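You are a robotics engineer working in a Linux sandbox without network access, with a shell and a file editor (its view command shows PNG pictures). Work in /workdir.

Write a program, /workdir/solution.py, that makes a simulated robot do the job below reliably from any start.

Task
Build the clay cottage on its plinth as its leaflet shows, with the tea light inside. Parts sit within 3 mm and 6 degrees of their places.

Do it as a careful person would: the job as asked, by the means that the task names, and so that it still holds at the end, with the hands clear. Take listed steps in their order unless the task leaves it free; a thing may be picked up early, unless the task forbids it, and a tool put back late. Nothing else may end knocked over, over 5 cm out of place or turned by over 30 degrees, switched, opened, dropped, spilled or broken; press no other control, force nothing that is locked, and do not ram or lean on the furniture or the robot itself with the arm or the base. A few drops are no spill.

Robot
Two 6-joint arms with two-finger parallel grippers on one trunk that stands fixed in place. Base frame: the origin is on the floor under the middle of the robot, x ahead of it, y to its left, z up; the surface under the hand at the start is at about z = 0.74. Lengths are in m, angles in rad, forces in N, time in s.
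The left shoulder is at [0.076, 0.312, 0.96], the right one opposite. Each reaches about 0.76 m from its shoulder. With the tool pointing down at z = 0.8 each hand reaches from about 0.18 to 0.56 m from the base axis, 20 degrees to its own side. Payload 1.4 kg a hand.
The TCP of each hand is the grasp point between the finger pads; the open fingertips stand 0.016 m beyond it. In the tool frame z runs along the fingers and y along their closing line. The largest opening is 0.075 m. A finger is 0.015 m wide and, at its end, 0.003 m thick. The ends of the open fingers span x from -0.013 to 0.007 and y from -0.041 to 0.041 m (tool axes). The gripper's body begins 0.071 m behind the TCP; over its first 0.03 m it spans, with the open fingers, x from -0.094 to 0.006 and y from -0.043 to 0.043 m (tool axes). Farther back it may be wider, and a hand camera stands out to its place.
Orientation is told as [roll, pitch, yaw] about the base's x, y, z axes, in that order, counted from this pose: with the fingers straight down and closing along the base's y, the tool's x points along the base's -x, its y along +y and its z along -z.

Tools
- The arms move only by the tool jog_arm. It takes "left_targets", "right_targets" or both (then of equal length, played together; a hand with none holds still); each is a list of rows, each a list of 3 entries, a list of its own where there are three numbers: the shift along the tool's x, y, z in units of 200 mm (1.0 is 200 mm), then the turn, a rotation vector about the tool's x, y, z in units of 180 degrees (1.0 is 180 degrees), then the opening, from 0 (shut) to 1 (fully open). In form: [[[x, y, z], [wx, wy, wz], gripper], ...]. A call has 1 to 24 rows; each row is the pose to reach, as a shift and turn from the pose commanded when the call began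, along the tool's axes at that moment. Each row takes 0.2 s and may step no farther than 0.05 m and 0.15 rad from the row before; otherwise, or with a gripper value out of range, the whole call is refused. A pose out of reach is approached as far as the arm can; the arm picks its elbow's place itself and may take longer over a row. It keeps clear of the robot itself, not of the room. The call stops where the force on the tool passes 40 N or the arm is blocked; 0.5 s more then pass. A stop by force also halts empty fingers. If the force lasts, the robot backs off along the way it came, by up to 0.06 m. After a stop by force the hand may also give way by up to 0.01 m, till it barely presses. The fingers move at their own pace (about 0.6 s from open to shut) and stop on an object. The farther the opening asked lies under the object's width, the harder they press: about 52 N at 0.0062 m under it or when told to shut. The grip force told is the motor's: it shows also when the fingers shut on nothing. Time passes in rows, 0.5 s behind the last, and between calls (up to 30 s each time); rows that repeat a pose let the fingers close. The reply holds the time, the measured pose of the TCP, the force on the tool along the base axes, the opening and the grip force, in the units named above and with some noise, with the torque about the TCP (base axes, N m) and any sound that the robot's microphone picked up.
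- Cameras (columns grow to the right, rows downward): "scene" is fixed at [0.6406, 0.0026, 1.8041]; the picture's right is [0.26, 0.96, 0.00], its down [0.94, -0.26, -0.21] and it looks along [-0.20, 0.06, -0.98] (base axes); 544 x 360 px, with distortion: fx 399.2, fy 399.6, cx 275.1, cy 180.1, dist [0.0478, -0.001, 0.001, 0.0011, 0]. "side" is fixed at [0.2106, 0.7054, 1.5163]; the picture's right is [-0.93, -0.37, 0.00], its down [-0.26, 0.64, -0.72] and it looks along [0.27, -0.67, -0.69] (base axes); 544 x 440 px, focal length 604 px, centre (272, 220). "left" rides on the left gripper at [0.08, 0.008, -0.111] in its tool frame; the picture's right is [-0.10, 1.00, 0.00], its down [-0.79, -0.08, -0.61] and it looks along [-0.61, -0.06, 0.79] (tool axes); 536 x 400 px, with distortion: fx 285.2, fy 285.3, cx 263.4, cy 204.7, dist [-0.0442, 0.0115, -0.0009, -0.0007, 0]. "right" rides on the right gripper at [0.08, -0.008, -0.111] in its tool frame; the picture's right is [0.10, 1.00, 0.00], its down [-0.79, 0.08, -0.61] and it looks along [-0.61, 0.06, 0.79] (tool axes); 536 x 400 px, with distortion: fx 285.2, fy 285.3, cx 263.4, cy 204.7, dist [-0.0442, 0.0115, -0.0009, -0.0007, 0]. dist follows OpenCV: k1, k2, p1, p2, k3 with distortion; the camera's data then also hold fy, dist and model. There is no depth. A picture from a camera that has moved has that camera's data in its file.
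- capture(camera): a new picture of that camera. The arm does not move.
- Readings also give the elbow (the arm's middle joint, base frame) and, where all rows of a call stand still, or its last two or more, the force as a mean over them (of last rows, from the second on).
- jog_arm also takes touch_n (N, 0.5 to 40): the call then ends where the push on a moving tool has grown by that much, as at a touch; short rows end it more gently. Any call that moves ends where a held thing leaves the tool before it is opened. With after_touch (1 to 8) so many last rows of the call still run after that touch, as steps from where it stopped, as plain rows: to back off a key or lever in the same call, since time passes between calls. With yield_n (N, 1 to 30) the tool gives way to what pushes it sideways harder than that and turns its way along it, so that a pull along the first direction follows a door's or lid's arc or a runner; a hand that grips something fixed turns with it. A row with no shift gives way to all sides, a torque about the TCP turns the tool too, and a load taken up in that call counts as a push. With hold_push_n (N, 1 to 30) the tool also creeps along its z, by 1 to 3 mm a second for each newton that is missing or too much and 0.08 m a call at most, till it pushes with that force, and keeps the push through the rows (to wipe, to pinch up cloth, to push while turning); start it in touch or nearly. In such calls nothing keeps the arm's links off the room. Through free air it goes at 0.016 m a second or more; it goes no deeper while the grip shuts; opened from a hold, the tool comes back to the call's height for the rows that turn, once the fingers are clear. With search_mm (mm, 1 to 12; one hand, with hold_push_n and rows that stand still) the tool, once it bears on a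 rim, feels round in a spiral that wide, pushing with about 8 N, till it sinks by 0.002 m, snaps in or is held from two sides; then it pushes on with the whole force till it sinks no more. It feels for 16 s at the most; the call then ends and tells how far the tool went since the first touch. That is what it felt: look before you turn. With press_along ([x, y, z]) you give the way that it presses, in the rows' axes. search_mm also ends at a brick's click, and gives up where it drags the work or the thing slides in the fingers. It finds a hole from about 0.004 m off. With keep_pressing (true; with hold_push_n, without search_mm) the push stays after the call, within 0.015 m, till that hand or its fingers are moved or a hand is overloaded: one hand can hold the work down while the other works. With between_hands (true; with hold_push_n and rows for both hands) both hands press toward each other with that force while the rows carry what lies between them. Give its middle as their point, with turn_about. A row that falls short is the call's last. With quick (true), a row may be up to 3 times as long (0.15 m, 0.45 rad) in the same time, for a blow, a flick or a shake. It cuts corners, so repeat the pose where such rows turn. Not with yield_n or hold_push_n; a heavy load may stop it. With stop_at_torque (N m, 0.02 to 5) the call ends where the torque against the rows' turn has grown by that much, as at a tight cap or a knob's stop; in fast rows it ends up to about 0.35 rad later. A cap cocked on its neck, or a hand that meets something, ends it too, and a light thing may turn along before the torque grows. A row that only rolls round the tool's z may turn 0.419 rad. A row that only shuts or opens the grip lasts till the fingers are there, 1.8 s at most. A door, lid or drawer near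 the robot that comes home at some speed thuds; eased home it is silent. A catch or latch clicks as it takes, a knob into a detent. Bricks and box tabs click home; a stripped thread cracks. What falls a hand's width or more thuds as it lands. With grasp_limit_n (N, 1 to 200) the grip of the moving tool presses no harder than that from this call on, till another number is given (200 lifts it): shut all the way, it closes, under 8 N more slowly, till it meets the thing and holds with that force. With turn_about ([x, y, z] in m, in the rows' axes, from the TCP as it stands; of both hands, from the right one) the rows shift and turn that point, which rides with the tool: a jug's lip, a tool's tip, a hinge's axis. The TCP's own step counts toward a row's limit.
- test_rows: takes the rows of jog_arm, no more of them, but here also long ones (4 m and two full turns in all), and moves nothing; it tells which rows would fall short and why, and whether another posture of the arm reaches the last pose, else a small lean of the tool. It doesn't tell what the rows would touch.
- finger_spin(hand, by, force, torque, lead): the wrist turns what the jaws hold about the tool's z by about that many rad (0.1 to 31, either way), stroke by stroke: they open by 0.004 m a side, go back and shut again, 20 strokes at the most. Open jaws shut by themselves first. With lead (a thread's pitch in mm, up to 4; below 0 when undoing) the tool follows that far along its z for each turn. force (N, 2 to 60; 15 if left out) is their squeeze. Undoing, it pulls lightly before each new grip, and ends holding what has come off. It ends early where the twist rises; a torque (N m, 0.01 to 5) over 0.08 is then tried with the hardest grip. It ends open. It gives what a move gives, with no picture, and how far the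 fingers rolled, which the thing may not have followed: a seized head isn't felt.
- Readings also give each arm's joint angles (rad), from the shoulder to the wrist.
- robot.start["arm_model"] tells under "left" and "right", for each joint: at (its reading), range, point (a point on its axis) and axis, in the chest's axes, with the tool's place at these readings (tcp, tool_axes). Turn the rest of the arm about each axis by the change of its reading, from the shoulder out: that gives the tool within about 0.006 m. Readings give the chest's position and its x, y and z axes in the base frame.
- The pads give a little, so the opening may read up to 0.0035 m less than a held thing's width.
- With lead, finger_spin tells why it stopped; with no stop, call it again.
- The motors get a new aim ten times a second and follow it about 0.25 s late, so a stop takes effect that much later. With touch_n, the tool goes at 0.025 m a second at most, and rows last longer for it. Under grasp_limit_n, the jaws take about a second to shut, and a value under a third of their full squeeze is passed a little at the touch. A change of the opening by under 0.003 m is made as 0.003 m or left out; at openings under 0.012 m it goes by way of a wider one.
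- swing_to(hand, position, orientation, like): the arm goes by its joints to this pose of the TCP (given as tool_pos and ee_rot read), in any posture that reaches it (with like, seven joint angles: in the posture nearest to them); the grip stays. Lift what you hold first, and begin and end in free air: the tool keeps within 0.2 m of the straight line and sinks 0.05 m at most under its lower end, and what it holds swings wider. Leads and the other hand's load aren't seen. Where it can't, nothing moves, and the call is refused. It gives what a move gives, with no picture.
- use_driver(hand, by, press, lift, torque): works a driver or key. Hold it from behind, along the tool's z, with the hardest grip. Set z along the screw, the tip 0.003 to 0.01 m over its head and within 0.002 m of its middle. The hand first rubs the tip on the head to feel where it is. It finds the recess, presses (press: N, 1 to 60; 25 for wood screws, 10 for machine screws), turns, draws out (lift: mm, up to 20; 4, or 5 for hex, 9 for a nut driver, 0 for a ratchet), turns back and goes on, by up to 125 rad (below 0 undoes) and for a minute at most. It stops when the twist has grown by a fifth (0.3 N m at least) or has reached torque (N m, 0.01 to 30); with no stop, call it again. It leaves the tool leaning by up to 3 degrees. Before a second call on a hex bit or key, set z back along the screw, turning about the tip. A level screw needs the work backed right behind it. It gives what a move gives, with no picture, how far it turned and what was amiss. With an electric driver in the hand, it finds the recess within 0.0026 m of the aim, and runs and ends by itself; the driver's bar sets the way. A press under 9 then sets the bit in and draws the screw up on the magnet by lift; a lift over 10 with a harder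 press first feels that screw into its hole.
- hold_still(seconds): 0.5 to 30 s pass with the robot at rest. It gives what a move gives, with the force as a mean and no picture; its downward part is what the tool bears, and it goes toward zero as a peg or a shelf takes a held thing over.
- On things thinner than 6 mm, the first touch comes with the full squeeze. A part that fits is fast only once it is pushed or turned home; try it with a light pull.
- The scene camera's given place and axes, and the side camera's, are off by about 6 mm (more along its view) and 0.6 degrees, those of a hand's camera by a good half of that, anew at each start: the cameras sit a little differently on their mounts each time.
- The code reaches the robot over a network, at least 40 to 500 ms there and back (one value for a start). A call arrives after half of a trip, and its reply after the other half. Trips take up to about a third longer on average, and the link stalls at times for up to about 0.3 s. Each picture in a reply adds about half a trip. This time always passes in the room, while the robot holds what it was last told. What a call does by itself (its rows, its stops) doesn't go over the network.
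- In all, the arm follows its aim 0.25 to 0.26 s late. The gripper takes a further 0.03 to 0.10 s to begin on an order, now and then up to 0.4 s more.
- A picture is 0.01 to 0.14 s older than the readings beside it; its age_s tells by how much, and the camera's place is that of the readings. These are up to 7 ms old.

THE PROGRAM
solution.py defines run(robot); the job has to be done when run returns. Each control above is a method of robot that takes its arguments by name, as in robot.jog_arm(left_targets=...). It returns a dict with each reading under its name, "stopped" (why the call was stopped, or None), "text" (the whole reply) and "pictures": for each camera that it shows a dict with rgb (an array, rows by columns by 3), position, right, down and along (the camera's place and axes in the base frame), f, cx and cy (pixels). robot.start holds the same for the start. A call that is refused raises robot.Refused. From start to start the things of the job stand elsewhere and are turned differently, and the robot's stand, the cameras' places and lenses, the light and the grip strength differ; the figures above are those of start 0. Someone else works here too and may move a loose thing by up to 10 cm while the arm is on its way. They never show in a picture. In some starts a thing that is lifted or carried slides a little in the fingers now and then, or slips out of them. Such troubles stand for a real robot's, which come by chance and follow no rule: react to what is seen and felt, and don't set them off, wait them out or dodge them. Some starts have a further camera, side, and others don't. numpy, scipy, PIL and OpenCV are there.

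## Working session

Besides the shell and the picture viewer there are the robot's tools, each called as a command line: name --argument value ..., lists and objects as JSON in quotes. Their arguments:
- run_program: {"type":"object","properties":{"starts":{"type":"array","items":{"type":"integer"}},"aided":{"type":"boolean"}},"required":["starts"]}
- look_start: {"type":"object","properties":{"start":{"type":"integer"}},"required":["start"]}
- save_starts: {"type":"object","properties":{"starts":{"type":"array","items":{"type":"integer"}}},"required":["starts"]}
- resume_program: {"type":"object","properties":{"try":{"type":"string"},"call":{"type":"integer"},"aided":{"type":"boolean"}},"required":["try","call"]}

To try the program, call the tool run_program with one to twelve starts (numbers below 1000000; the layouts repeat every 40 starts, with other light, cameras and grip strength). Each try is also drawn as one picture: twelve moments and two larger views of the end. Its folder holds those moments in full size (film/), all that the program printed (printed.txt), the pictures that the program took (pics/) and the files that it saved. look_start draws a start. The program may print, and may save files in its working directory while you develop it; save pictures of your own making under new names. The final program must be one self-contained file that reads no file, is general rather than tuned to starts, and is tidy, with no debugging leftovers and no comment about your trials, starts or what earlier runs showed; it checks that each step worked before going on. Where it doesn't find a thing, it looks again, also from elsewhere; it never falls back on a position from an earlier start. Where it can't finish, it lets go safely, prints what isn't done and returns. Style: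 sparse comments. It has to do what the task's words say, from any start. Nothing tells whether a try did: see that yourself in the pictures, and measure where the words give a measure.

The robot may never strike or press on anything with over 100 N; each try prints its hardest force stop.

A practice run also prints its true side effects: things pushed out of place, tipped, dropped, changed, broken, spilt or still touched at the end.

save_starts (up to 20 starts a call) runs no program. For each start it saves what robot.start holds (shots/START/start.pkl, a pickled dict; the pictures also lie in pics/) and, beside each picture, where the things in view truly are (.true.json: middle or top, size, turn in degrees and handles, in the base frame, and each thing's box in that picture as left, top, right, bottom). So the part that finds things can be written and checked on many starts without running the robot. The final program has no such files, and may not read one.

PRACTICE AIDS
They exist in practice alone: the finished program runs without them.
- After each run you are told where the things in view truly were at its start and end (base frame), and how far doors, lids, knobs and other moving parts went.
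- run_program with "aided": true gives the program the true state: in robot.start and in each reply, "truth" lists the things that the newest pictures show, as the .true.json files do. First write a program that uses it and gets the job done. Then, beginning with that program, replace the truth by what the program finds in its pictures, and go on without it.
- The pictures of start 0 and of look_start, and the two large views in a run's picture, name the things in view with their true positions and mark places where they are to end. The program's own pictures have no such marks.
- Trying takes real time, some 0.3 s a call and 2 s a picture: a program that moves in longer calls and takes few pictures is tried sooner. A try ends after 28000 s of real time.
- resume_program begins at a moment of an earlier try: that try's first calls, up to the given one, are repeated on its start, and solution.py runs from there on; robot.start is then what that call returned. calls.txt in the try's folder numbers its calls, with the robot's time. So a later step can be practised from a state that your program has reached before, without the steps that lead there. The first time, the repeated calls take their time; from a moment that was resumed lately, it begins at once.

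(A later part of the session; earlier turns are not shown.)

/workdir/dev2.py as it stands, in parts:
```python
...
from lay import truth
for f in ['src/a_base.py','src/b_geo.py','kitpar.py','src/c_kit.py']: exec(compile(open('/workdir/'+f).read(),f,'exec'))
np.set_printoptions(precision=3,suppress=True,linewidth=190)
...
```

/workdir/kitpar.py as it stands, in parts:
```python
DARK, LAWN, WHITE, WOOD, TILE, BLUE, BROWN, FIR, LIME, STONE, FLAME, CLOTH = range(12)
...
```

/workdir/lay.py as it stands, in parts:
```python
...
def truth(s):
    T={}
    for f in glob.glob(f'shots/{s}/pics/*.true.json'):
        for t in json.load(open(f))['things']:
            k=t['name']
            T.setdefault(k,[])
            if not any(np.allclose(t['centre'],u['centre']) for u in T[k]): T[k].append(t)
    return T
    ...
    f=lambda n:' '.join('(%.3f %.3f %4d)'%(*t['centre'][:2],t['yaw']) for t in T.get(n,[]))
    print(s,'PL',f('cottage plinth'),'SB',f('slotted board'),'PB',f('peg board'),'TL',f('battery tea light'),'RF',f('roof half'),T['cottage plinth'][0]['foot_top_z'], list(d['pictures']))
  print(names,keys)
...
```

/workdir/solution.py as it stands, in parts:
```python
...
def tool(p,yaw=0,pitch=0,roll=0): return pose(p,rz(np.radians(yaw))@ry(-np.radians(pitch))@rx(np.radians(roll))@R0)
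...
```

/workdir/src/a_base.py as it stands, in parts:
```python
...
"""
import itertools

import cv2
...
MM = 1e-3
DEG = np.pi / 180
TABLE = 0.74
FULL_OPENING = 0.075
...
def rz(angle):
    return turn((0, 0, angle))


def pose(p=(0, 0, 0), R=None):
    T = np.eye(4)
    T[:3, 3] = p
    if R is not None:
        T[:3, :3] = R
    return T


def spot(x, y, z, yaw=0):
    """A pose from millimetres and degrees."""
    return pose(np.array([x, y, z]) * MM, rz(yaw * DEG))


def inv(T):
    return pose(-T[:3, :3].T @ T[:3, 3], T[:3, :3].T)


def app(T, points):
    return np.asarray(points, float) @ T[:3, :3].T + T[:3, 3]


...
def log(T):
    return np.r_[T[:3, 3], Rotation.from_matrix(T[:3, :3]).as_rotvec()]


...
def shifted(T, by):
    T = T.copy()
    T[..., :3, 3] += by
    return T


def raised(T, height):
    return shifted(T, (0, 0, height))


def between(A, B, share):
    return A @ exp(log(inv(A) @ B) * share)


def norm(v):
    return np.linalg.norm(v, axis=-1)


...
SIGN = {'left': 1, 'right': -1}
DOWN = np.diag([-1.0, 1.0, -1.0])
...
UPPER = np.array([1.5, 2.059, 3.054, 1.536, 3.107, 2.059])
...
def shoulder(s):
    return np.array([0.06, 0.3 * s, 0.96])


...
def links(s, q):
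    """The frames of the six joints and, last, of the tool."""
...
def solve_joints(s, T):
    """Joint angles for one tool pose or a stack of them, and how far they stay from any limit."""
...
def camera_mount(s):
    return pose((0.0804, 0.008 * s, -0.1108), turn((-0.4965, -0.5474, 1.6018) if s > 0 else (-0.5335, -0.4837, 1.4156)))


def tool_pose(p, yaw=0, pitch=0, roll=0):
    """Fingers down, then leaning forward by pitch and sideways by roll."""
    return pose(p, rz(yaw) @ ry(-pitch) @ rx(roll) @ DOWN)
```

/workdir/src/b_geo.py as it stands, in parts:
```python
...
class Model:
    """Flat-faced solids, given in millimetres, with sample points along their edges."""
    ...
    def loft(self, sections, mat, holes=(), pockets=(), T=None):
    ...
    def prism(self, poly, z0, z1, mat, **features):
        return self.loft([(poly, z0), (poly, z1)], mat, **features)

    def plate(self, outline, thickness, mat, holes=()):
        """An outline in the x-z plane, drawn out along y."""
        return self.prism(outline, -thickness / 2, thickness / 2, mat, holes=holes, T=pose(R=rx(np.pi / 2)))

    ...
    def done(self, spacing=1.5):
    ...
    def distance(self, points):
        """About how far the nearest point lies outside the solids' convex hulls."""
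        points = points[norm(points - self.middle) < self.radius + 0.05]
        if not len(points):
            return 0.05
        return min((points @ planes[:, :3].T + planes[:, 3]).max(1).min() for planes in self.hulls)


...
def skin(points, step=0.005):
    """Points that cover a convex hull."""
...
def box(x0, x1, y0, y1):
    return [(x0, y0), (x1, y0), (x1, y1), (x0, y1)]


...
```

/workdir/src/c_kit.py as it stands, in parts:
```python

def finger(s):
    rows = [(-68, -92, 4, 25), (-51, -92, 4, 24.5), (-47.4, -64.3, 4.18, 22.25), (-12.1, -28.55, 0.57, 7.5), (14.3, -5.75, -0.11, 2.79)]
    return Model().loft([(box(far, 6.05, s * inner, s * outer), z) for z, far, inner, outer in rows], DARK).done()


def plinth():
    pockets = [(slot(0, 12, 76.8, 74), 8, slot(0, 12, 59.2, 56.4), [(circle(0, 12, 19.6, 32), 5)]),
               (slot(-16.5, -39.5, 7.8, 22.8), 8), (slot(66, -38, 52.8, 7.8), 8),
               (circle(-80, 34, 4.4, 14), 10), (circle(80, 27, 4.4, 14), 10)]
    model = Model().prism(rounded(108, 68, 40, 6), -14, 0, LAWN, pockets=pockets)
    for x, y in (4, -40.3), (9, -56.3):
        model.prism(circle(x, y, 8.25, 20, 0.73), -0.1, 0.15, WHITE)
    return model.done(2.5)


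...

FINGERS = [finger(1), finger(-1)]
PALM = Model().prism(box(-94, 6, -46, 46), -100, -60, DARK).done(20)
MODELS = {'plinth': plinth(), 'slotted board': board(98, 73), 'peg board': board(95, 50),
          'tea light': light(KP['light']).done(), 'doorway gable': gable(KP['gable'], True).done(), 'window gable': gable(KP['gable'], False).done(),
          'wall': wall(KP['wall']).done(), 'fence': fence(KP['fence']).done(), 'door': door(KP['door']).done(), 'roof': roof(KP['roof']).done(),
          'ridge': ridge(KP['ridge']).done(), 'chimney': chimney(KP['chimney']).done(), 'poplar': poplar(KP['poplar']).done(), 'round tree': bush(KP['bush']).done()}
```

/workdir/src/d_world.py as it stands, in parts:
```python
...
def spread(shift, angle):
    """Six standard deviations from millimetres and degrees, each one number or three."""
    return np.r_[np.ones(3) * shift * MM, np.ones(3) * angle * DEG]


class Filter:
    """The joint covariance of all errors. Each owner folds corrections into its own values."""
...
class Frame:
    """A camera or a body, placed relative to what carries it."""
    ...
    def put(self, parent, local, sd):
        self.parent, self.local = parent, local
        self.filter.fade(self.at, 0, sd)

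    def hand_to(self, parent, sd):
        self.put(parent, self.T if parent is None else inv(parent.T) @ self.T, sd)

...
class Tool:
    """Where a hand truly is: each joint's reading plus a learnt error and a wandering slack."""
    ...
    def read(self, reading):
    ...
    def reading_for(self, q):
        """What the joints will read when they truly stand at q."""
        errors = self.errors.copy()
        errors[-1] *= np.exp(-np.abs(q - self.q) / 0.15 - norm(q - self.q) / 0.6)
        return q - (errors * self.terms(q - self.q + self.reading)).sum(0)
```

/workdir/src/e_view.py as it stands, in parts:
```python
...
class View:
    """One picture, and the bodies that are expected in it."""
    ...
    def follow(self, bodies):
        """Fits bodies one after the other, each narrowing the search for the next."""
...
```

View /workdir/v/a.png

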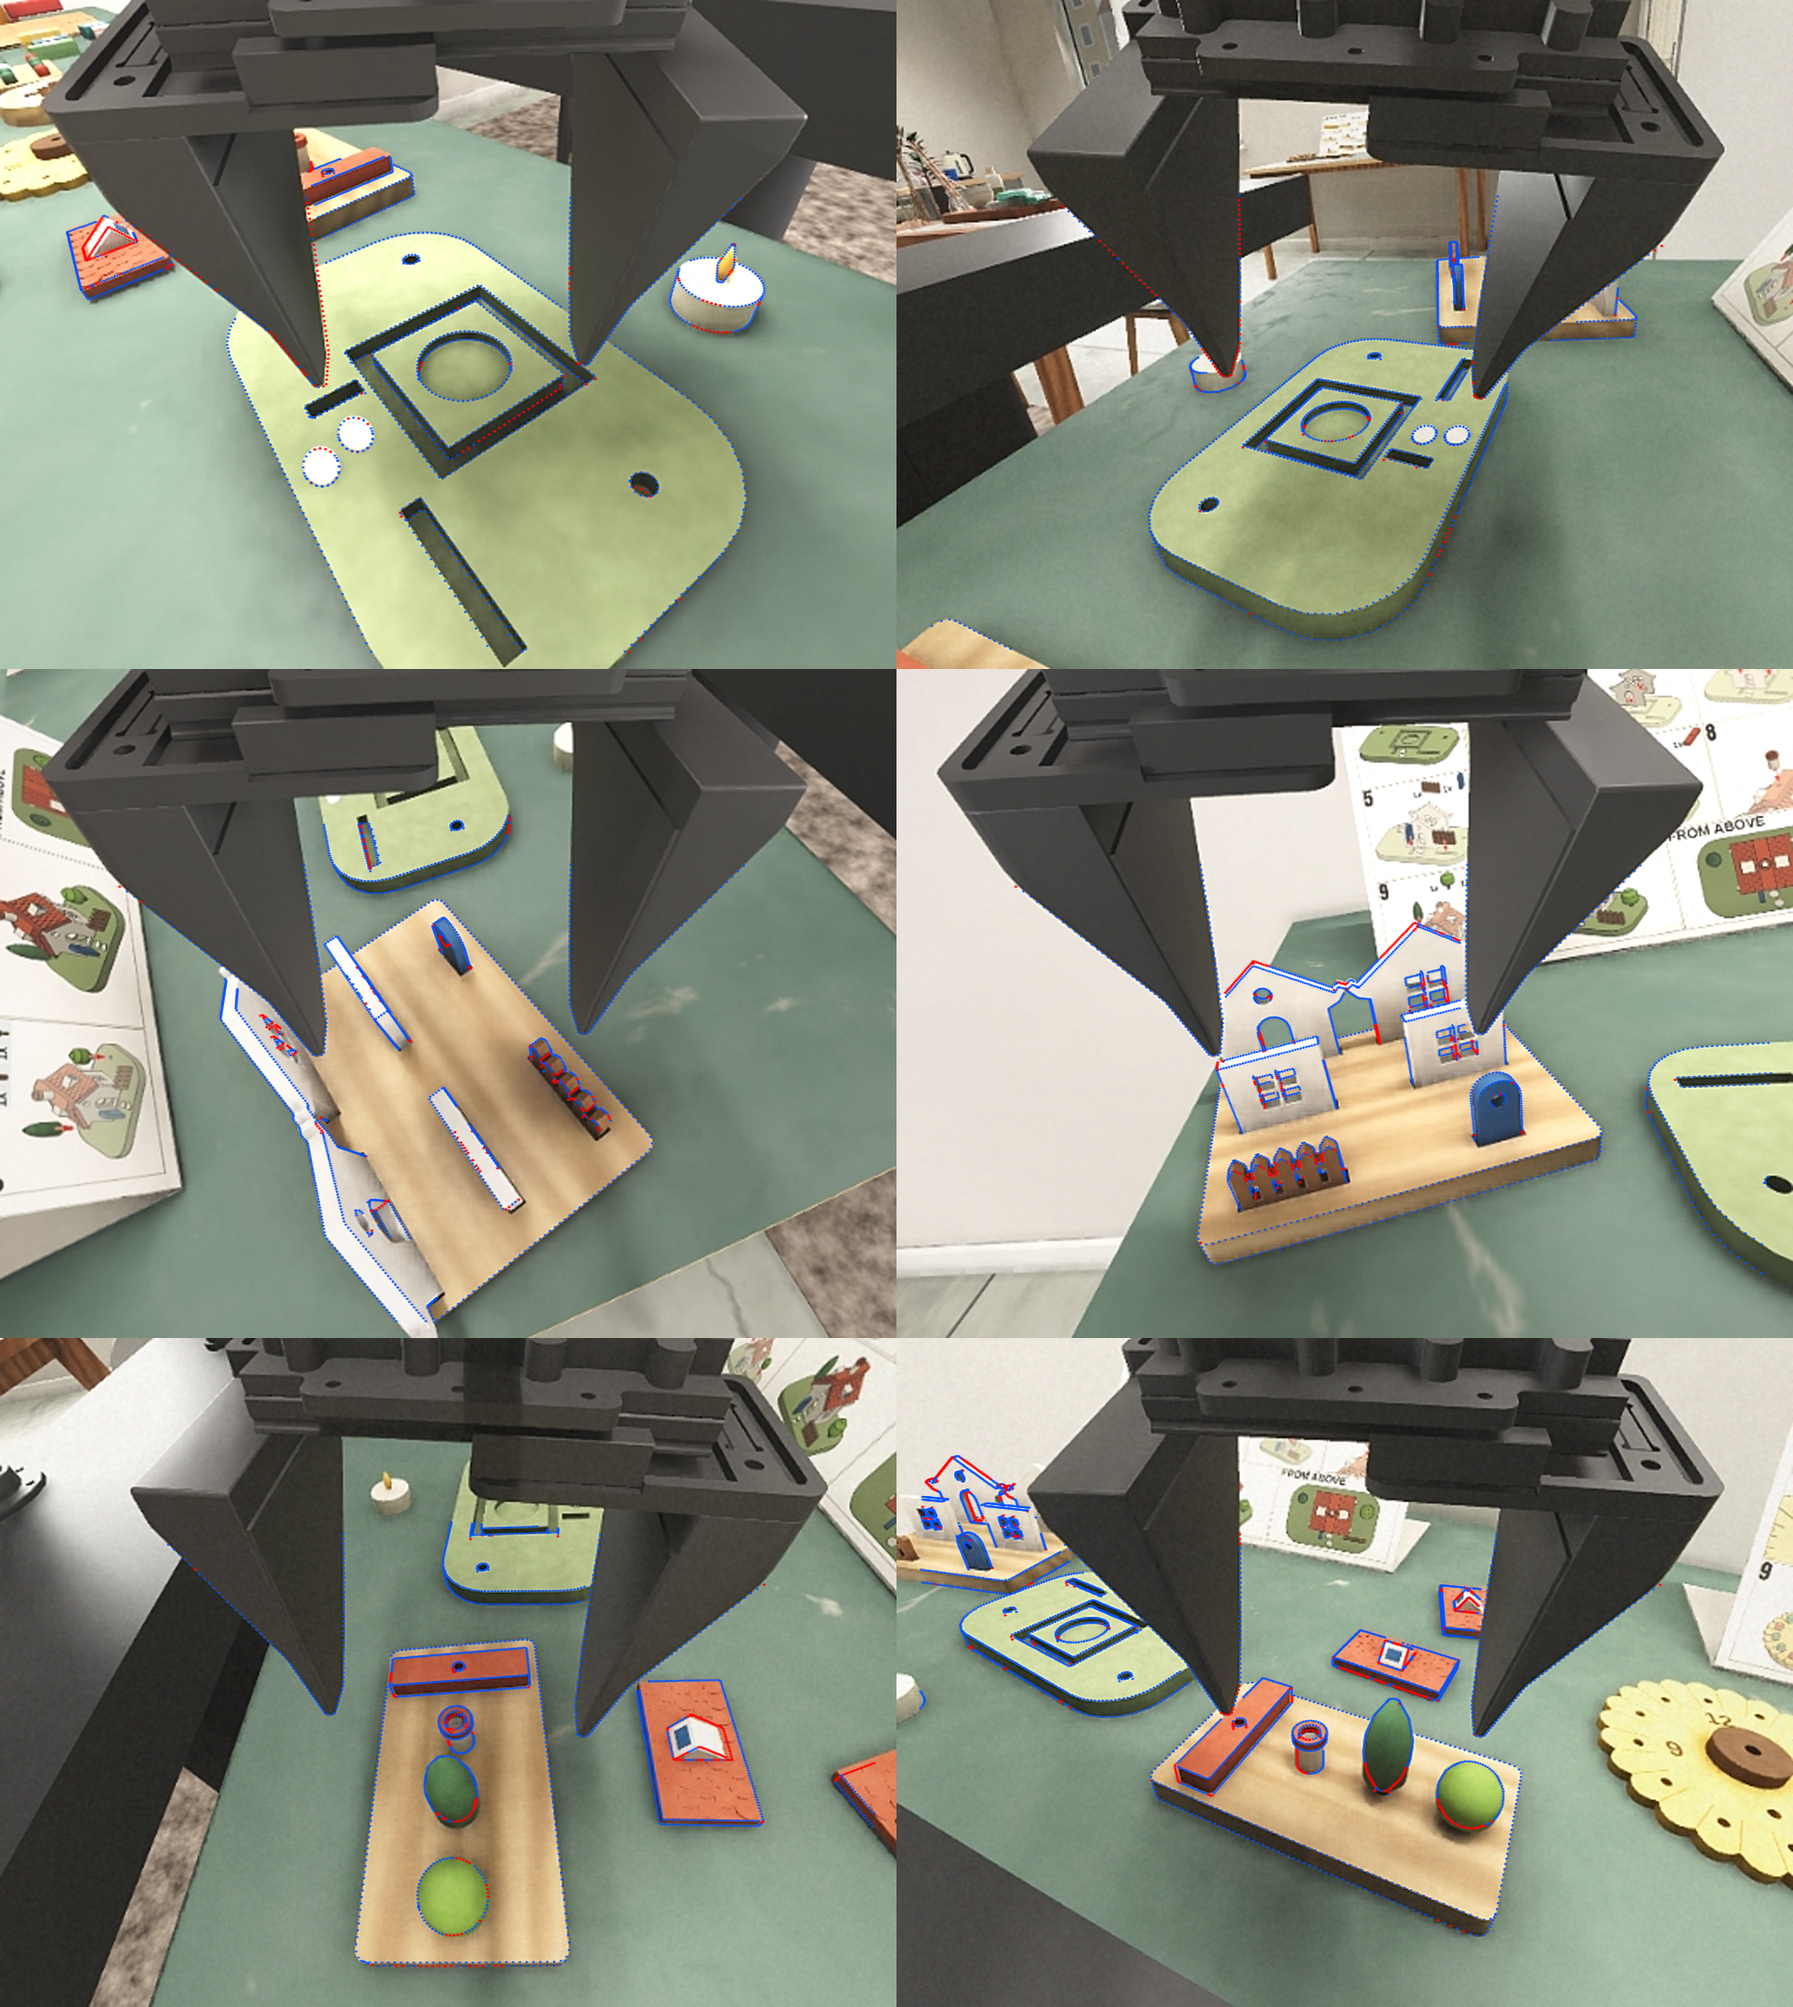

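```bash
cd /workdir && python3 - <<'E'
s=open('src/c_kit.py').read()
a=s.index("def finger(s)");b=s.index("def plinth")
s=s[:a]+'''def gripper():
    rows = [(-68, -92, 4, 25), (-51, -92, 4, 24.5), (-47.4, -64.3, 4.18, 22.25), (-12.1, -28.55, 0.57, 7.5), (14.3, -5.75, -0.11, 2.79)]
    model = Model()
    for s in 1, -1:
        model.loft([(box(far, 6.05, s * (inner + 37.5), s * (outer + 37.5)), z) for z, far, inner, outer in rows], DARK)
    return model.prism(box(-94, 6, -36, 36), -100, -60, DARK).done(2)


@functools.lru_cache(maxsize=None)
def gripper_at(opening):
    model = copy.copy(GRIPPER)
    for name in 'verts', 'points', 'skin':
        points = getattr(GRIPPER, name).copy()
        points[:, 1] -= np.sign(points[:, 1]) * (np.abs(points[:, 1]) > 0.037) * (FULL_OPENING - opening) / 2
        setattr(model, name, points)
    return model


'''+s[b:]
a=s.index("FINGERS =");b=s.index("MODELS =")
s=s[:a]+'''GRIPPER = gripper()
WRIST = np.concatenate([skin(np.array(list(itertools.product(*sides))) * MM, 0.014) for sides in [
    ((-96, 7), (-48, 48), (-100, -66)), ((-100, -8), (-40, 40), (-210, -100)),
    ((-8, 66), (-14, 14), (-120, -104)), ((63, 103), (-27, 27), (-135, -95))]])
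'''+s[b:]
open('src/c_kit.py','w').write(s)
s=open('src/a_base.py').read()
s=s.replace("import itertools\n","import copy\nimport functools\nimport itertools\n")
open('src/a_base.py','w').write(s)
E
cat > src/g_hand.py <<'E'


# ---------------------------------------------------------------- moving

class Trouble(Exception):
    """A step did not go as planned."""


def lifted(q, by):
    """The arm drawn up at the shoulder, with the hand keeping its lean as far as it can."""
    q = q.copy()
    q[1] -= by
    q[3] = min(q[3] + by, UPPER[3] - 0.1)
    return q


class Hand:
    """One arm with its gripper and camera. Poses are true ones unless they are called orders."""

    def __init__(self, world, side):
        self.world, self.robot, self.side, self.s = world, world.robot, side, SIGN[side]
        start = self.robot.start
        self.tool = Tool(world.filter, self.s, np.delete(start[side + '_joint angles'], 2))
        self.camera = Frame(world.filter, side)
        self.camera.put(self.tool, camera_mount(self.s), spread((2, 2, 4), 0.25))
        self.body = Frame(world.filter, 'gripper', GRIPPER)
        self.body.put(self.tool, np.eye(4), spread(0.03, 0.01))
        self.held = None
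        self.note(start)
        self.order, self.grip = self.read_pose(), self.opening
        self.sag = np.zeros(3)

    def note(self, reply):
        self.tool.read(np.delete(reply[self.side + '_joint angles'], 2))
        self.opening, self.squeeze = reply[self.side + '_grip_width'], reply[self.side + '_grip_force']
        self.force = np.array(reply[self.side + '_ft_force'])
        self.body.model = gripper_at(round(self.opening, 4))

    @property
    def T(self):
        return self.tool.T

    def read_pose(self):
        return links(self.s, self.tool.reading)[-1]

    def order_for(self, q):
        return shifted(links(self.s, self.tool.reading_for(q))[-1], self.sag)

    def joints_for(self, T):
        q, room = solve_joints(self.s, T)
        if room < -0.02:
            raise Trouble(f'a pose is out of the {self.side} arm\'s reach')
        return q

    def send(self, orders, grips=None, **options):
        """Plays orders as rows. Returns whether all of them ran."""
        grips = grips or [self.grip] * len(orders)
        for first in range(0, len(orders), 24):
            batch = list(zip(orders, grips))[first:first + 24]
            steps = [(log(inv(self.order) @ T), grip) for T, grip in batch]
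            rows = [[(d[:3] / 0.2).tolist(), (d[3:] / np.pi).tolist(), float(np.clip(grip / FULL_OPENING, 0, 1))] for d, grip in steps]
            reply = self.robot.jog_arm(**{self.side + '_targets': rows}, **options)
            self.note(reply)
            self.order, self.grip = batch[-1]
            if reply['stopped'] or 'out of reach' in reply['text']:
                self.order = self.read_pose()
                return False
        return True

    def towards(self, goals, step, start=None):
        """Orders that lead through the goals in straight lines."""
        orders = [self.order if start is None else start]
        for goal in goals:
            origin, gap = orders[-1], log(inv(orders[-1]) @ goal)
            n = int(max(norm(gap[:3]) / step, norm(gap[3:]) / min(0.13, 5 * step))) + 1
            orders += [between(origin, goal, (k + 1) / n) for k in range(n)]
        return orders[1:]

    def go(self, *poses, step=0.02, rest=0, **options):
        orders = self.towards([self.order_for(self.joints_for(T)) for T in poses], step)
        return self.send(orders + orders[-1:] * rest, **options)

    def set_grip(self, opening, rows=1, **options):
        return self.send([self.order] * rows, [opening] * rows, **options)

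    def route(self, goal, margin=0.02):
        """Joint waypoints to a posture, over everything that stands in the way."""
        start = self.tool.q

        def clearance(q):
            return self.world.clearance(self, links(self.s, q)[-1])

        ends = [(links(self.s, q)[-1][:3, 3], clearance(q) - 0.002) for q in (start, goal)]

        @functools.lru_cache(maxsize=None)
        def free(a, b):
            for q in np.linspace(a, b, int(np.abs(np.subtract(a, b)) @ (25, 25, 20, 12, 12, 6)) + 2):
                at = links(self.s, q)[-1][:3, 3]
                if clearance(q) < min([margin] + [room + 0.15 * norm(at - end) for end, room in ends]):
                    return False
            return True

        for up, down in sorted(itertools.product((0, 0.1, 0.2, 0.35, 0.5, 0.7), repeat=2), key=lambda pair: sum(pair) + max(pair)):
            way = [tuple(q) for q in (start, lifted(start, up), lifted(goal, down), goal)]
            if all(free(a, b) for a, b in zip(way, way[1:]) if a != b):
                return np.array(way)
        raise Trouble(f'there is no free way for the {self.side} arm')

    def travel(self, T, grip=None):
        """Goes to a pose in free air by a planned route."""
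        way = self.route(self.joints_for(T))
        goals = [self.order_for(q) for a, b in zip(way, way[1:]) if norm(b - a) > 0
                 for q in np.linspace(a, b, int(np.abs(b - a) @ (14, 14, 12, 8, 8, 7) / 1.5) + 2)[1:]]
        orders = self.towards(goals or [self.order], 0.04)
        grips = [self.grip if grip is None or k < len(orders) - 3 else grip for k in range(len(orders))]
        if not self.send(orders, grips):
            raise Trouble(f'the {self.side} arm was stopped on its way')
        self.sag += 0.3 * (self.order[:3, 3] - self.read_pose()[:3, 3] - self.sag)

    def park(self):
        self.travel(tool_pose(shoulder(self.s) + rz(self.s * 55 * DEG) @ (0.3, 0, 0.03), self.s * 55 * DEG, 10 * DEG))
E
cat > src/f_scene.py <<'E'


# ---------------------------------------------------------------- the table

class World:
    """The things on the table, the hands and the cameras."""

    def __init__(self, robot):
        self.robot, self.filter = robot, Filter()
        self.things = {name: Frame(self.filter, name, MODELS[name.rstrip(' 12')]) for name in NAMES}
        self.hands = [Hand(self, side) for side in SIGN]
        self.overhead = Frame(self.filter, 'scene')
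        self.overhead.put(None, camera_pose(robot.start['pictures']['scene']), spread((4, 4, 8), 0.45))

    def __getitem__(self, name):
        return self.things[name]

    def view(self, hand=None):
        camera = hand.camera if hand else self.overhead
        picture = self.robot.capture(camera=camera.name)['pictures'][camera.name]
        if hand:
            hand.tool.read(solve_joints(hand.s, camera_pose(picture) @ inv(camera_mount(hand.s)))[0])
        return View(camera, picture, list(self.things.values()), [h.body for h in self.hands])

    def look(self, hand, first=()):
        view = self.view(hand)
        return view.follow(list(dict.fromkeys([*first, *self.things.values()])))

    def clearance(self, hand, T, opening=None, carried=None, ignore=()):
        """The least distance from a hand at this pose, and from what it carries, to anything else."""
        points = app(T, np.r_[gripper_at(round(max(hand.opening, hand.grip) if opening is None else opening, 3)).skin, WRIST])
        if carried is None and hand.held:
            carried = hand.held, hand.held.local
        if carried:
            points = np.r_[points, app(T @ carried[1], carried[0].model.skin)]
            ignore = (*ignore, carried[0])
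        least = min(points[:, 2].min() - TABLE, STAND.distance(points))
        for thing in self.things.values():
            if thing.known and thing not in ignore:
                place = thing.T
                if norm(app(place, thing.model.middle) - T[:3, 3]) < thing.model.radius + 0.27:
                    least = min(least, thing.model.distance(app(inv(place), points)))
        return least


def camera_pose(picture):
    u, _, v = np.linalg.svd(np.c_[picture['right'], picture['down'], picture['along']])
    return pose(picture['position'], u @ v)
E
cat >> src/c_kit.py <<'E'
MODELS['leaflet'] = Model().plate([(-80, 0), (80, 0), (80, 266), (74, 266)], 400, WHITE).done(20)
STAND = Model().prism(box(-100, 130, -420, 420), 800, 900, DARK).prism(box(0, 120, 240, 360), 900, 1030, DARK).prism(box(0, 120, -360, -240), 900, 1030, DARK).done(100)
NAMES = ['plinth', 'slotted board', 'peg board', 'leaflet', 'tea light', 'doorway gable', 'window gable', 'wall 1', 'wall 2', 'fence', 'door',
         'roof 1', 'roof 2', 'ridge', 'chimney', 'poplar', 'round tree']
E
cat > dev_live.py <<'E'


import pickle,time
np.set_printoptions(precision=3,suppress=True,linewidth=190)
TN={'cottage plinth':'plinth','battery tea light':'tea light','side wall':'wall','clay fence':'fence','clay door':'door','roof half':'roof','roof ridge':'ridge','poplar tree':'poplar'}
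def fmt(found): return ' '.join('%s:%d/%.2f/%.2f'%(b.name[:7],m.edges,m.fit,m.fill) for b,m in found.items() if m.edges>=12)
def mmdeg(T): return (log(T)*[1e3,1e3,1e3,57.3,57.3,57.3]).round(1)
def seed(W,T):
    for t in T:
        n=TN.get(t['name'],t['name'])
        if n not in MODELS or n=='leaflet': continue
        z={'plinth':0.754,'slotted board':0.7545,'peg board':0.7545}.get(n,t['foot_top_z'][0])
        if n in('wall','roof'): n+=' 2' if W[n+' 1'].local is not None else ' 1'
        W[n].put(None,pose((*t['centre'][:2],z),rz(t['yaw']*DEG)),spread([1,1,0.3],[0.1,0.1,1]))
    for n in ('doorway gable','window gable','wall 1','wall 2','fence','door'): W[n].hand_to(W['slotted board'],spread([1,1,0.5],[2,1,1]))
    for n in ('ridge','chimney','poplar','round tree'): W[n].hand_to(W['peg board'],spread([1,1,0.5],[2,1,1]))
E
python3 - <<'E'
from lay import truth
import json
T=[{k:t[k] for k in('name','centre','yaw','foot_top_z')} for v in truth(38).values() for t in v]
open('exp/truth38.py','w').write('TRUTH='+repr(T)+'\n')
E
cat > exp/e6.py <<'E'
def run(robot):
    W=World(robot);L,R=W.hands;seed(W,TRUTH);W['leaflet'].put(None,spot(696,105,740,3),spread(5,1))
    OUT=[]
    def look(h,first=(),tag=None):
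        pic={}
        v=W.view(h);r=v.follow([b for b in dict.fromkeys([*first,*W.things.values()]) if b.name!='leaflet']);print('  ',h.side,fmt(r))
        if tag: OUT.append(dict(tag=tag,pic=dict(rgb=np.uint8(v.image),f=v.lens.f[0],fy=v.lens.f[1],cx=v.lens.c[0],cy=v.lens.c[1],dist=v.lens.dist),C=h.camera.T,bodies={b.name:b.T for b in W.things.values()},hands=[(g.T,g.opening) for g in W.hands]))
        return r
    def aim(h,pt,dist,yaw,pitch,off=15,roll=0):
        T=tool_pose((0,0,0),yaw*DEG,pitch*DEG,roll*DEG);C=T@h.camera.local
        return shifted(T,np.array(pt)-C[:3,:3]@(0,-np.sin(off*DEG),np.cos(off*DEG))*dist-C[:3,3])
    try:
        for h in W.hands: h.park()
        for h in W.hands:
            for k,(y,p,g) in enumerate([(-40,5,0.075),(10,10,0.03),(-80,0,0.075)]):
                h.travel(aim(h,W['plinth'].T[:3,3],0.26,y*h.s,p),g);look(h,[h.body])
            h.travel(aim(h,W['slotted board' if h.s>0 else 'peg board'].T[:3,3],0.3,0,0));look(h)
            h.park()
        for name,h,z,flip,w in [('doorway gable',L,66,90,8),('wall 1',L,48,90,8),('fence',L,30,90,7),('door',L,38,90,7),('tea light',L,20,-30,38),('ridge',R,27,90,22),('chimney',R,33,0,19),('poplar',R,48,0,25),('round tree',R,34,0,33),('roof 2',R,25,0,20)]:
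            b=W[name];o=R if h is L else L
            best=None
            for a in ((0,180) if name not in('ridge','tea light','chimney','poplar','round tree') else (90,270) if name=='ridge' else range(0,360,30)):
                G=spot(0,0,z,a)@pose(R=DOWN);q,room=solve_joints(h.s,b.T@G)
                sc=min(room,0.3)+10*min(W.clearance(h,b.T@G,w*MM+0.016,ignore=[b]),0.01)-0.01*abs(q[5])
                if best is None or sc>best[0]: best=sc,G
            G=best[1];print(name,best[0])
            h.travel(raised(b.T@G,0.06),w*MM+0.016);look(h,tag=('pre',name))
            h.go(raised(b.T@G,0.025));look(h);print('err',mmdeg(inv(b.T@G)@h.T))
            h.go(b.T@G,step=0.01);look(h);print('err',mmdeg(inv(b.T@G)@h.T))
            par,loc=b.parent,b.local.copy()
            h.set_grip(0);print('grip',h.opening,h.squeeze,h.force)
            b.hand_to(h.tool,spread(1,2));h.held=b
            h.go(raised(h.T,0.05),step=0.01);look(h,tag=('held',name));print('in hand',mmdeg(inv(G)@inv(b.local)),h.opening)
            c=np.array([0.43,0.0,0.95])
            first=True
            for spin in (0,45,90):
                T=tool_pose((0,0,0),-h.s*60*DEG,75*DEG)@pose(R=rz(h.s*spin*DEG));T=shifted(T,c-app(T@b.local,(0,0,0.012)))
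                h.travel(T)
                if first:
                    for dist in (0.13,0.15,0.17,0.19):
                        V=aim(o,c,dist,h.s*70,-5,27)
                        pts=app(V,np.r_[o.body.model.skin,WRIST]);hp=np.r_[app(T,np.r_[h.body.model.skin,WRIST]),app(b.T,b.model.skin)]
                        from scipy.spatial import cKDTree
                        gap=cKDTree(hp).query(pts)[0].min();print(dist,gap,solve_joints(o.s,V)[1])
                        if gap>0.03: break
                    o.travel(raised(V,0.02));first=False
                look(o,tag=('show',name,spin))
            o.park()
            goal=(par.T if par else np.eye(4))@loc
            look(h);h.travel(raised(goal@inv(b.local),0.04));look(h,tag=('back',name))
            hh=0.012 if par else 0.004
            for k in range(4):
                goal=(par.T if par else np.eye(4))@loc
                h.go(raised(goal@inv(b.local),hh),step=0.01);look(h);print('err',mmdeg(inv(goal)@b.T))
                if norm(log(inv(goal)@b.T)[:2])<0.0007: break
            h.go(raised(goal@inv(b.local),-0.001),step=0.005);look(h);print('down',mmdeg(inv(goal)@b.T),h.force)
            b.hand_to(par,spread(1,2));h.held=None
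            h.set_grip(w*MM+0.014);h.go(raised(h.T,0.06),step=0.015);look(h,tag=('after',name));print('after',mmdeg(inv(goal)@b.T))
            h.park()
    except Exception as e:
        import traceback;print(traceback.format_exc())
    pickle.dump(OUT,open('log.pkl','wb'))
E
cat > mk.sh <<'E'
#!/bin/bash
cd /workdir; cat src/a_base.py src/b_geo.py kitpar.py src/c_kit.py src/d_world.py src/e_view.py src/f_scene.py src/g_hand.py "$@" > solution.py; python3 -c "exec(open('solution.py').read())"
E
chmod +x mk.sh; ./mk.sh dev_live.py exp/truth38.py exp/e6.py
```

```text
(no output)
```

run_program --starts '[38]'

```text
start 38: the program ran to its end; ended at 80 s after 34 calls; force stops 0; side effects: ct front is still touched; picture: runs/009_start38/film.png
truly, at the start (base frame, m): cottage plinth middle [0.367, 0.064, 0.747], turned 83.0 degrees; doorway gable middle [0.474, 0.376, 0.789], turned -77.0 degrees; window gable middle [0.498, 0.274, 0.789], turned -77.0 degrees; side wall middle [0.421, 0.363, 0.773], turned -77.0 degrees; side wall middle [0.444, 0.262, 0.773], turned -77.0 degrees; clay door middle [0.391, 0.249, 0.768], turned -77.0 degrees; clay fence middle [0.367, 0.35, 0.763], turned -77.0 degrees; roof half middle [0.559, -0.204, 0.752], turned 107.0 degrees; roof half middle [0.442, -0.173, 0.752], turned 177.0 degrees; roof ridge middle [0.309, -0.119, 0.756], turned -89.0 degrees; chimney middle [0.309, -0.166, 0.763], turned -89.0 degrees; poplar tree middle [0.31, -0.211, 0.78], turned -89.0 degrees; round tree middle [0.31, -0.256, 0.766], turned -89.0 degrees; battery tea light middle [0.234, 0.114, 0.758], turned 120.0 degrees; peg board middle [0.31, -0.186, 0.747], turned -89.0 degrees; slotted board middle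 [0.433, 0.312, 0.747], turned -77.0 degrees
truly, at the end (base frame, m): cottage plinth middle [0.367, 0.064, 0.747], turned 83.0 degrees; doorway gable middle [0.414, 0.027, 0.959], turned -63.0 degrees; window gable middle [0.498, 0.274, 0.789], turned -77.0 degrees; side wall middle [0.422, 0.363, 0.773], turned -77.0 degrees; side wall middle [0.445, 0.262, 0.773], turned -77.0 degrees; clay door middle [0.391, 0.249, 0.768], turned -77.0 degrees; clay fence middle [0.368, 0.351, 0.763], turned -77.0 degrees; roof half middle [0.559, -0.204, 0.752], turned 107.0 degrees; roof half middle [0.442, -0.173, 0.752], turned 177.0 degrees; roof ridge middle [0.309, -0.119, 0.756], turned -89.0 degrees; chimney middle [0.309, -0.166, 0.763], turned -89.0 degrees; poplar tree middle [0.31, -0.211, 0.78], turned -89.0 degrees; round tree middle [0.31, -0.256, 0.766], turned -89.0 degrees; battery tea light middle [0.234, 0.114, 0.758], turned 120.0 degrees; clock movement middle [0.292, -0.461, 0.774], turned -98.0 degrees; clock case middle [0.399, -0.63, 0.755], turned -90.0 degrees
6 window :309/0.86/0.97 wall 1:162/0.94/0.96 wall 2:212/0.81/0.98 fence:146/0.74/1.00 door:83/0.88/0.98
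   right gripper:131/0.96/0.96 plinth:928/0.96/1.00 slotted:108/0.94/1.00 tea lig:158/0.88/0.87 window :17/0.89/1.00 wall 2:84/0.91/0.99
   right gripper:131/0.91/0.98 plinth:994/0.92/1.00 slotted:153/1.00/1.00 peg boa:85/1.00/1.00 window :356/0.90/0.99 wall 2:250/0.88/0.98 door:86/0.92/0.96 roof 1:350/0.79/0.83 roof 2:381/0.64/0.84 ridge:150/0.95/1.00
   right gripper:131/0.98/0.94 plinth:846/0.93/1.00 slotted:141/0.98/1.00 tea lig:154/0.94/0.90 wall 2:47/0.98/1.00 door:65/0.90/0.92
   right plinth:905/0.93/1.00 slotted:50/1.00/1.00 peg boa:239/0.97/0.97 roof 1:333/0.75/0.82 roof 2:325/0.87/0.87 ridge:267/0.94/1.00 chimney:130/0.87/0.87 poplar:95/0.73/1.00 round t:76/0.65/1.00
doorway gable 0.38582230363659675
   left plinth:294/0.94/1.00 slotted:183/0.99/1.00 peg boa:34/0.96/0.90 tea lig:151/0.87/0.58 doorway:277/0.98/0.89 window :234/0.89/0.99 wall 1:186/0.83/0.80 wall 2:27/1.00/0.91 fence:229/0.75/0.99 door:80/0.99/0.88 ridge:53/0.94/0.87
   left plinth:271/0.96/1.00 slotted:175/0.96/1.00 peg boa:31/1.00/1.00 tea lig:150/0.90/0.65 doorway:274/0.81/0.99 window :210/0.70/0.98 wall 1:193/0.77/0.67 fence:234/0.75/1.00 door:79/0.96/0.88 ridge:20/1.00/0.91
err [ -1.5   2.9 -29.5  -0.3  -0.4  -0.1]
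   left plinth:273/0.98/1.00 slotted:171/0.96/1.00 peg boa:12/1.00/1.00 tea lig:104/0.91/0.61 doorway:159/0.83/0.97 window :148/0.81/0.96 wall 1:204/0.69/0.62 fence:238/0.71/1.00 door:66/0.94/0.92
err [-1.8  3.8 -5.3 -0.4 -0.4 -0.1]
grip 0.0071 55.1 [ 0.1 -0.1  1.2]
   left plinth:349/0.94/1.00 slotted:192/0.97/1.00 peg boa:29/0.98/1.00 tea lig:151/0.88/0.63 doorway:161/0.97/1.00 window :21/0.92/1.00 wall 1:187/0.80/0.79 wall 2:50/0.94/0.68 fence:229/0.77/1.00 door:79/0.94/0.97 ridge:46/0.94/1.00
in hand [-1.8  0.3 -4.8 -0.3  0.1 -0.4] 0.0071
0.13 0.0008730537689426571 -0.2710438706970608
0.15 0.00027833199733272735 -0.30187133725788184
0.17 0.0005382907873502012 -0.3320370964985089
0.19 0.0006047655977056819 -0.3615083407945905
Traceback (most recent call last):
  File "solution.py", line 1038, in run
    o.travel(raised(V,0.02));first=False
    ~~~~~~~~^^^^^^^^^^^^^^^^
  File "solution.py", line 965, in travel
    way = self.route(self.joints_for(T))
                     ~~~~~~~~~~~~~~~^^^
  File "solution.py", line 906, in joints_for
    raise Trouble(f'a pose is out of the {self.side} arm\'s reach')
<run_path>.Trouble: a pose is out of the right arm's reach
```

```bash
cd /workdir; ls; wc -l src/*.py kitpar.py; cat mk.sh
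```

```text
bundle.py
calib0.py
dev0.py
dev1.py
dev2.py
dev_live.py
exp
fitgrip.py
fitkin.py
fitpl.py
fitsb.py
kitpar.py
lay.py
mk.sh
mont.py
old
pics
plfit.pkl
runs
sbfit.pkl
shots
solution.py
src
start0
t.py
t2.py
v
  158 src/a_base.py
  226 src/b_geo.py
   30 src/base0.py
   46 src/c_kit.py
  130 src/d_world.py
  211 src/e_view.py
   48 src/f_scene.py
  121 src/g_hand.py
  182 src/geo.py
    5 src/grip0.py
   90 src/kin0.py
   35 kitpar.py
 1282 total
#!/bin/bash
cd /workdir; cat src/a_base.py src/b_geo.py kitpar.py src/c_kit.py src/d_world.py src/e_view.py src/f_scene.py src/g_hand.py "$@" > solution.py; python3 -c "exec(open('solution.py').read())"
```

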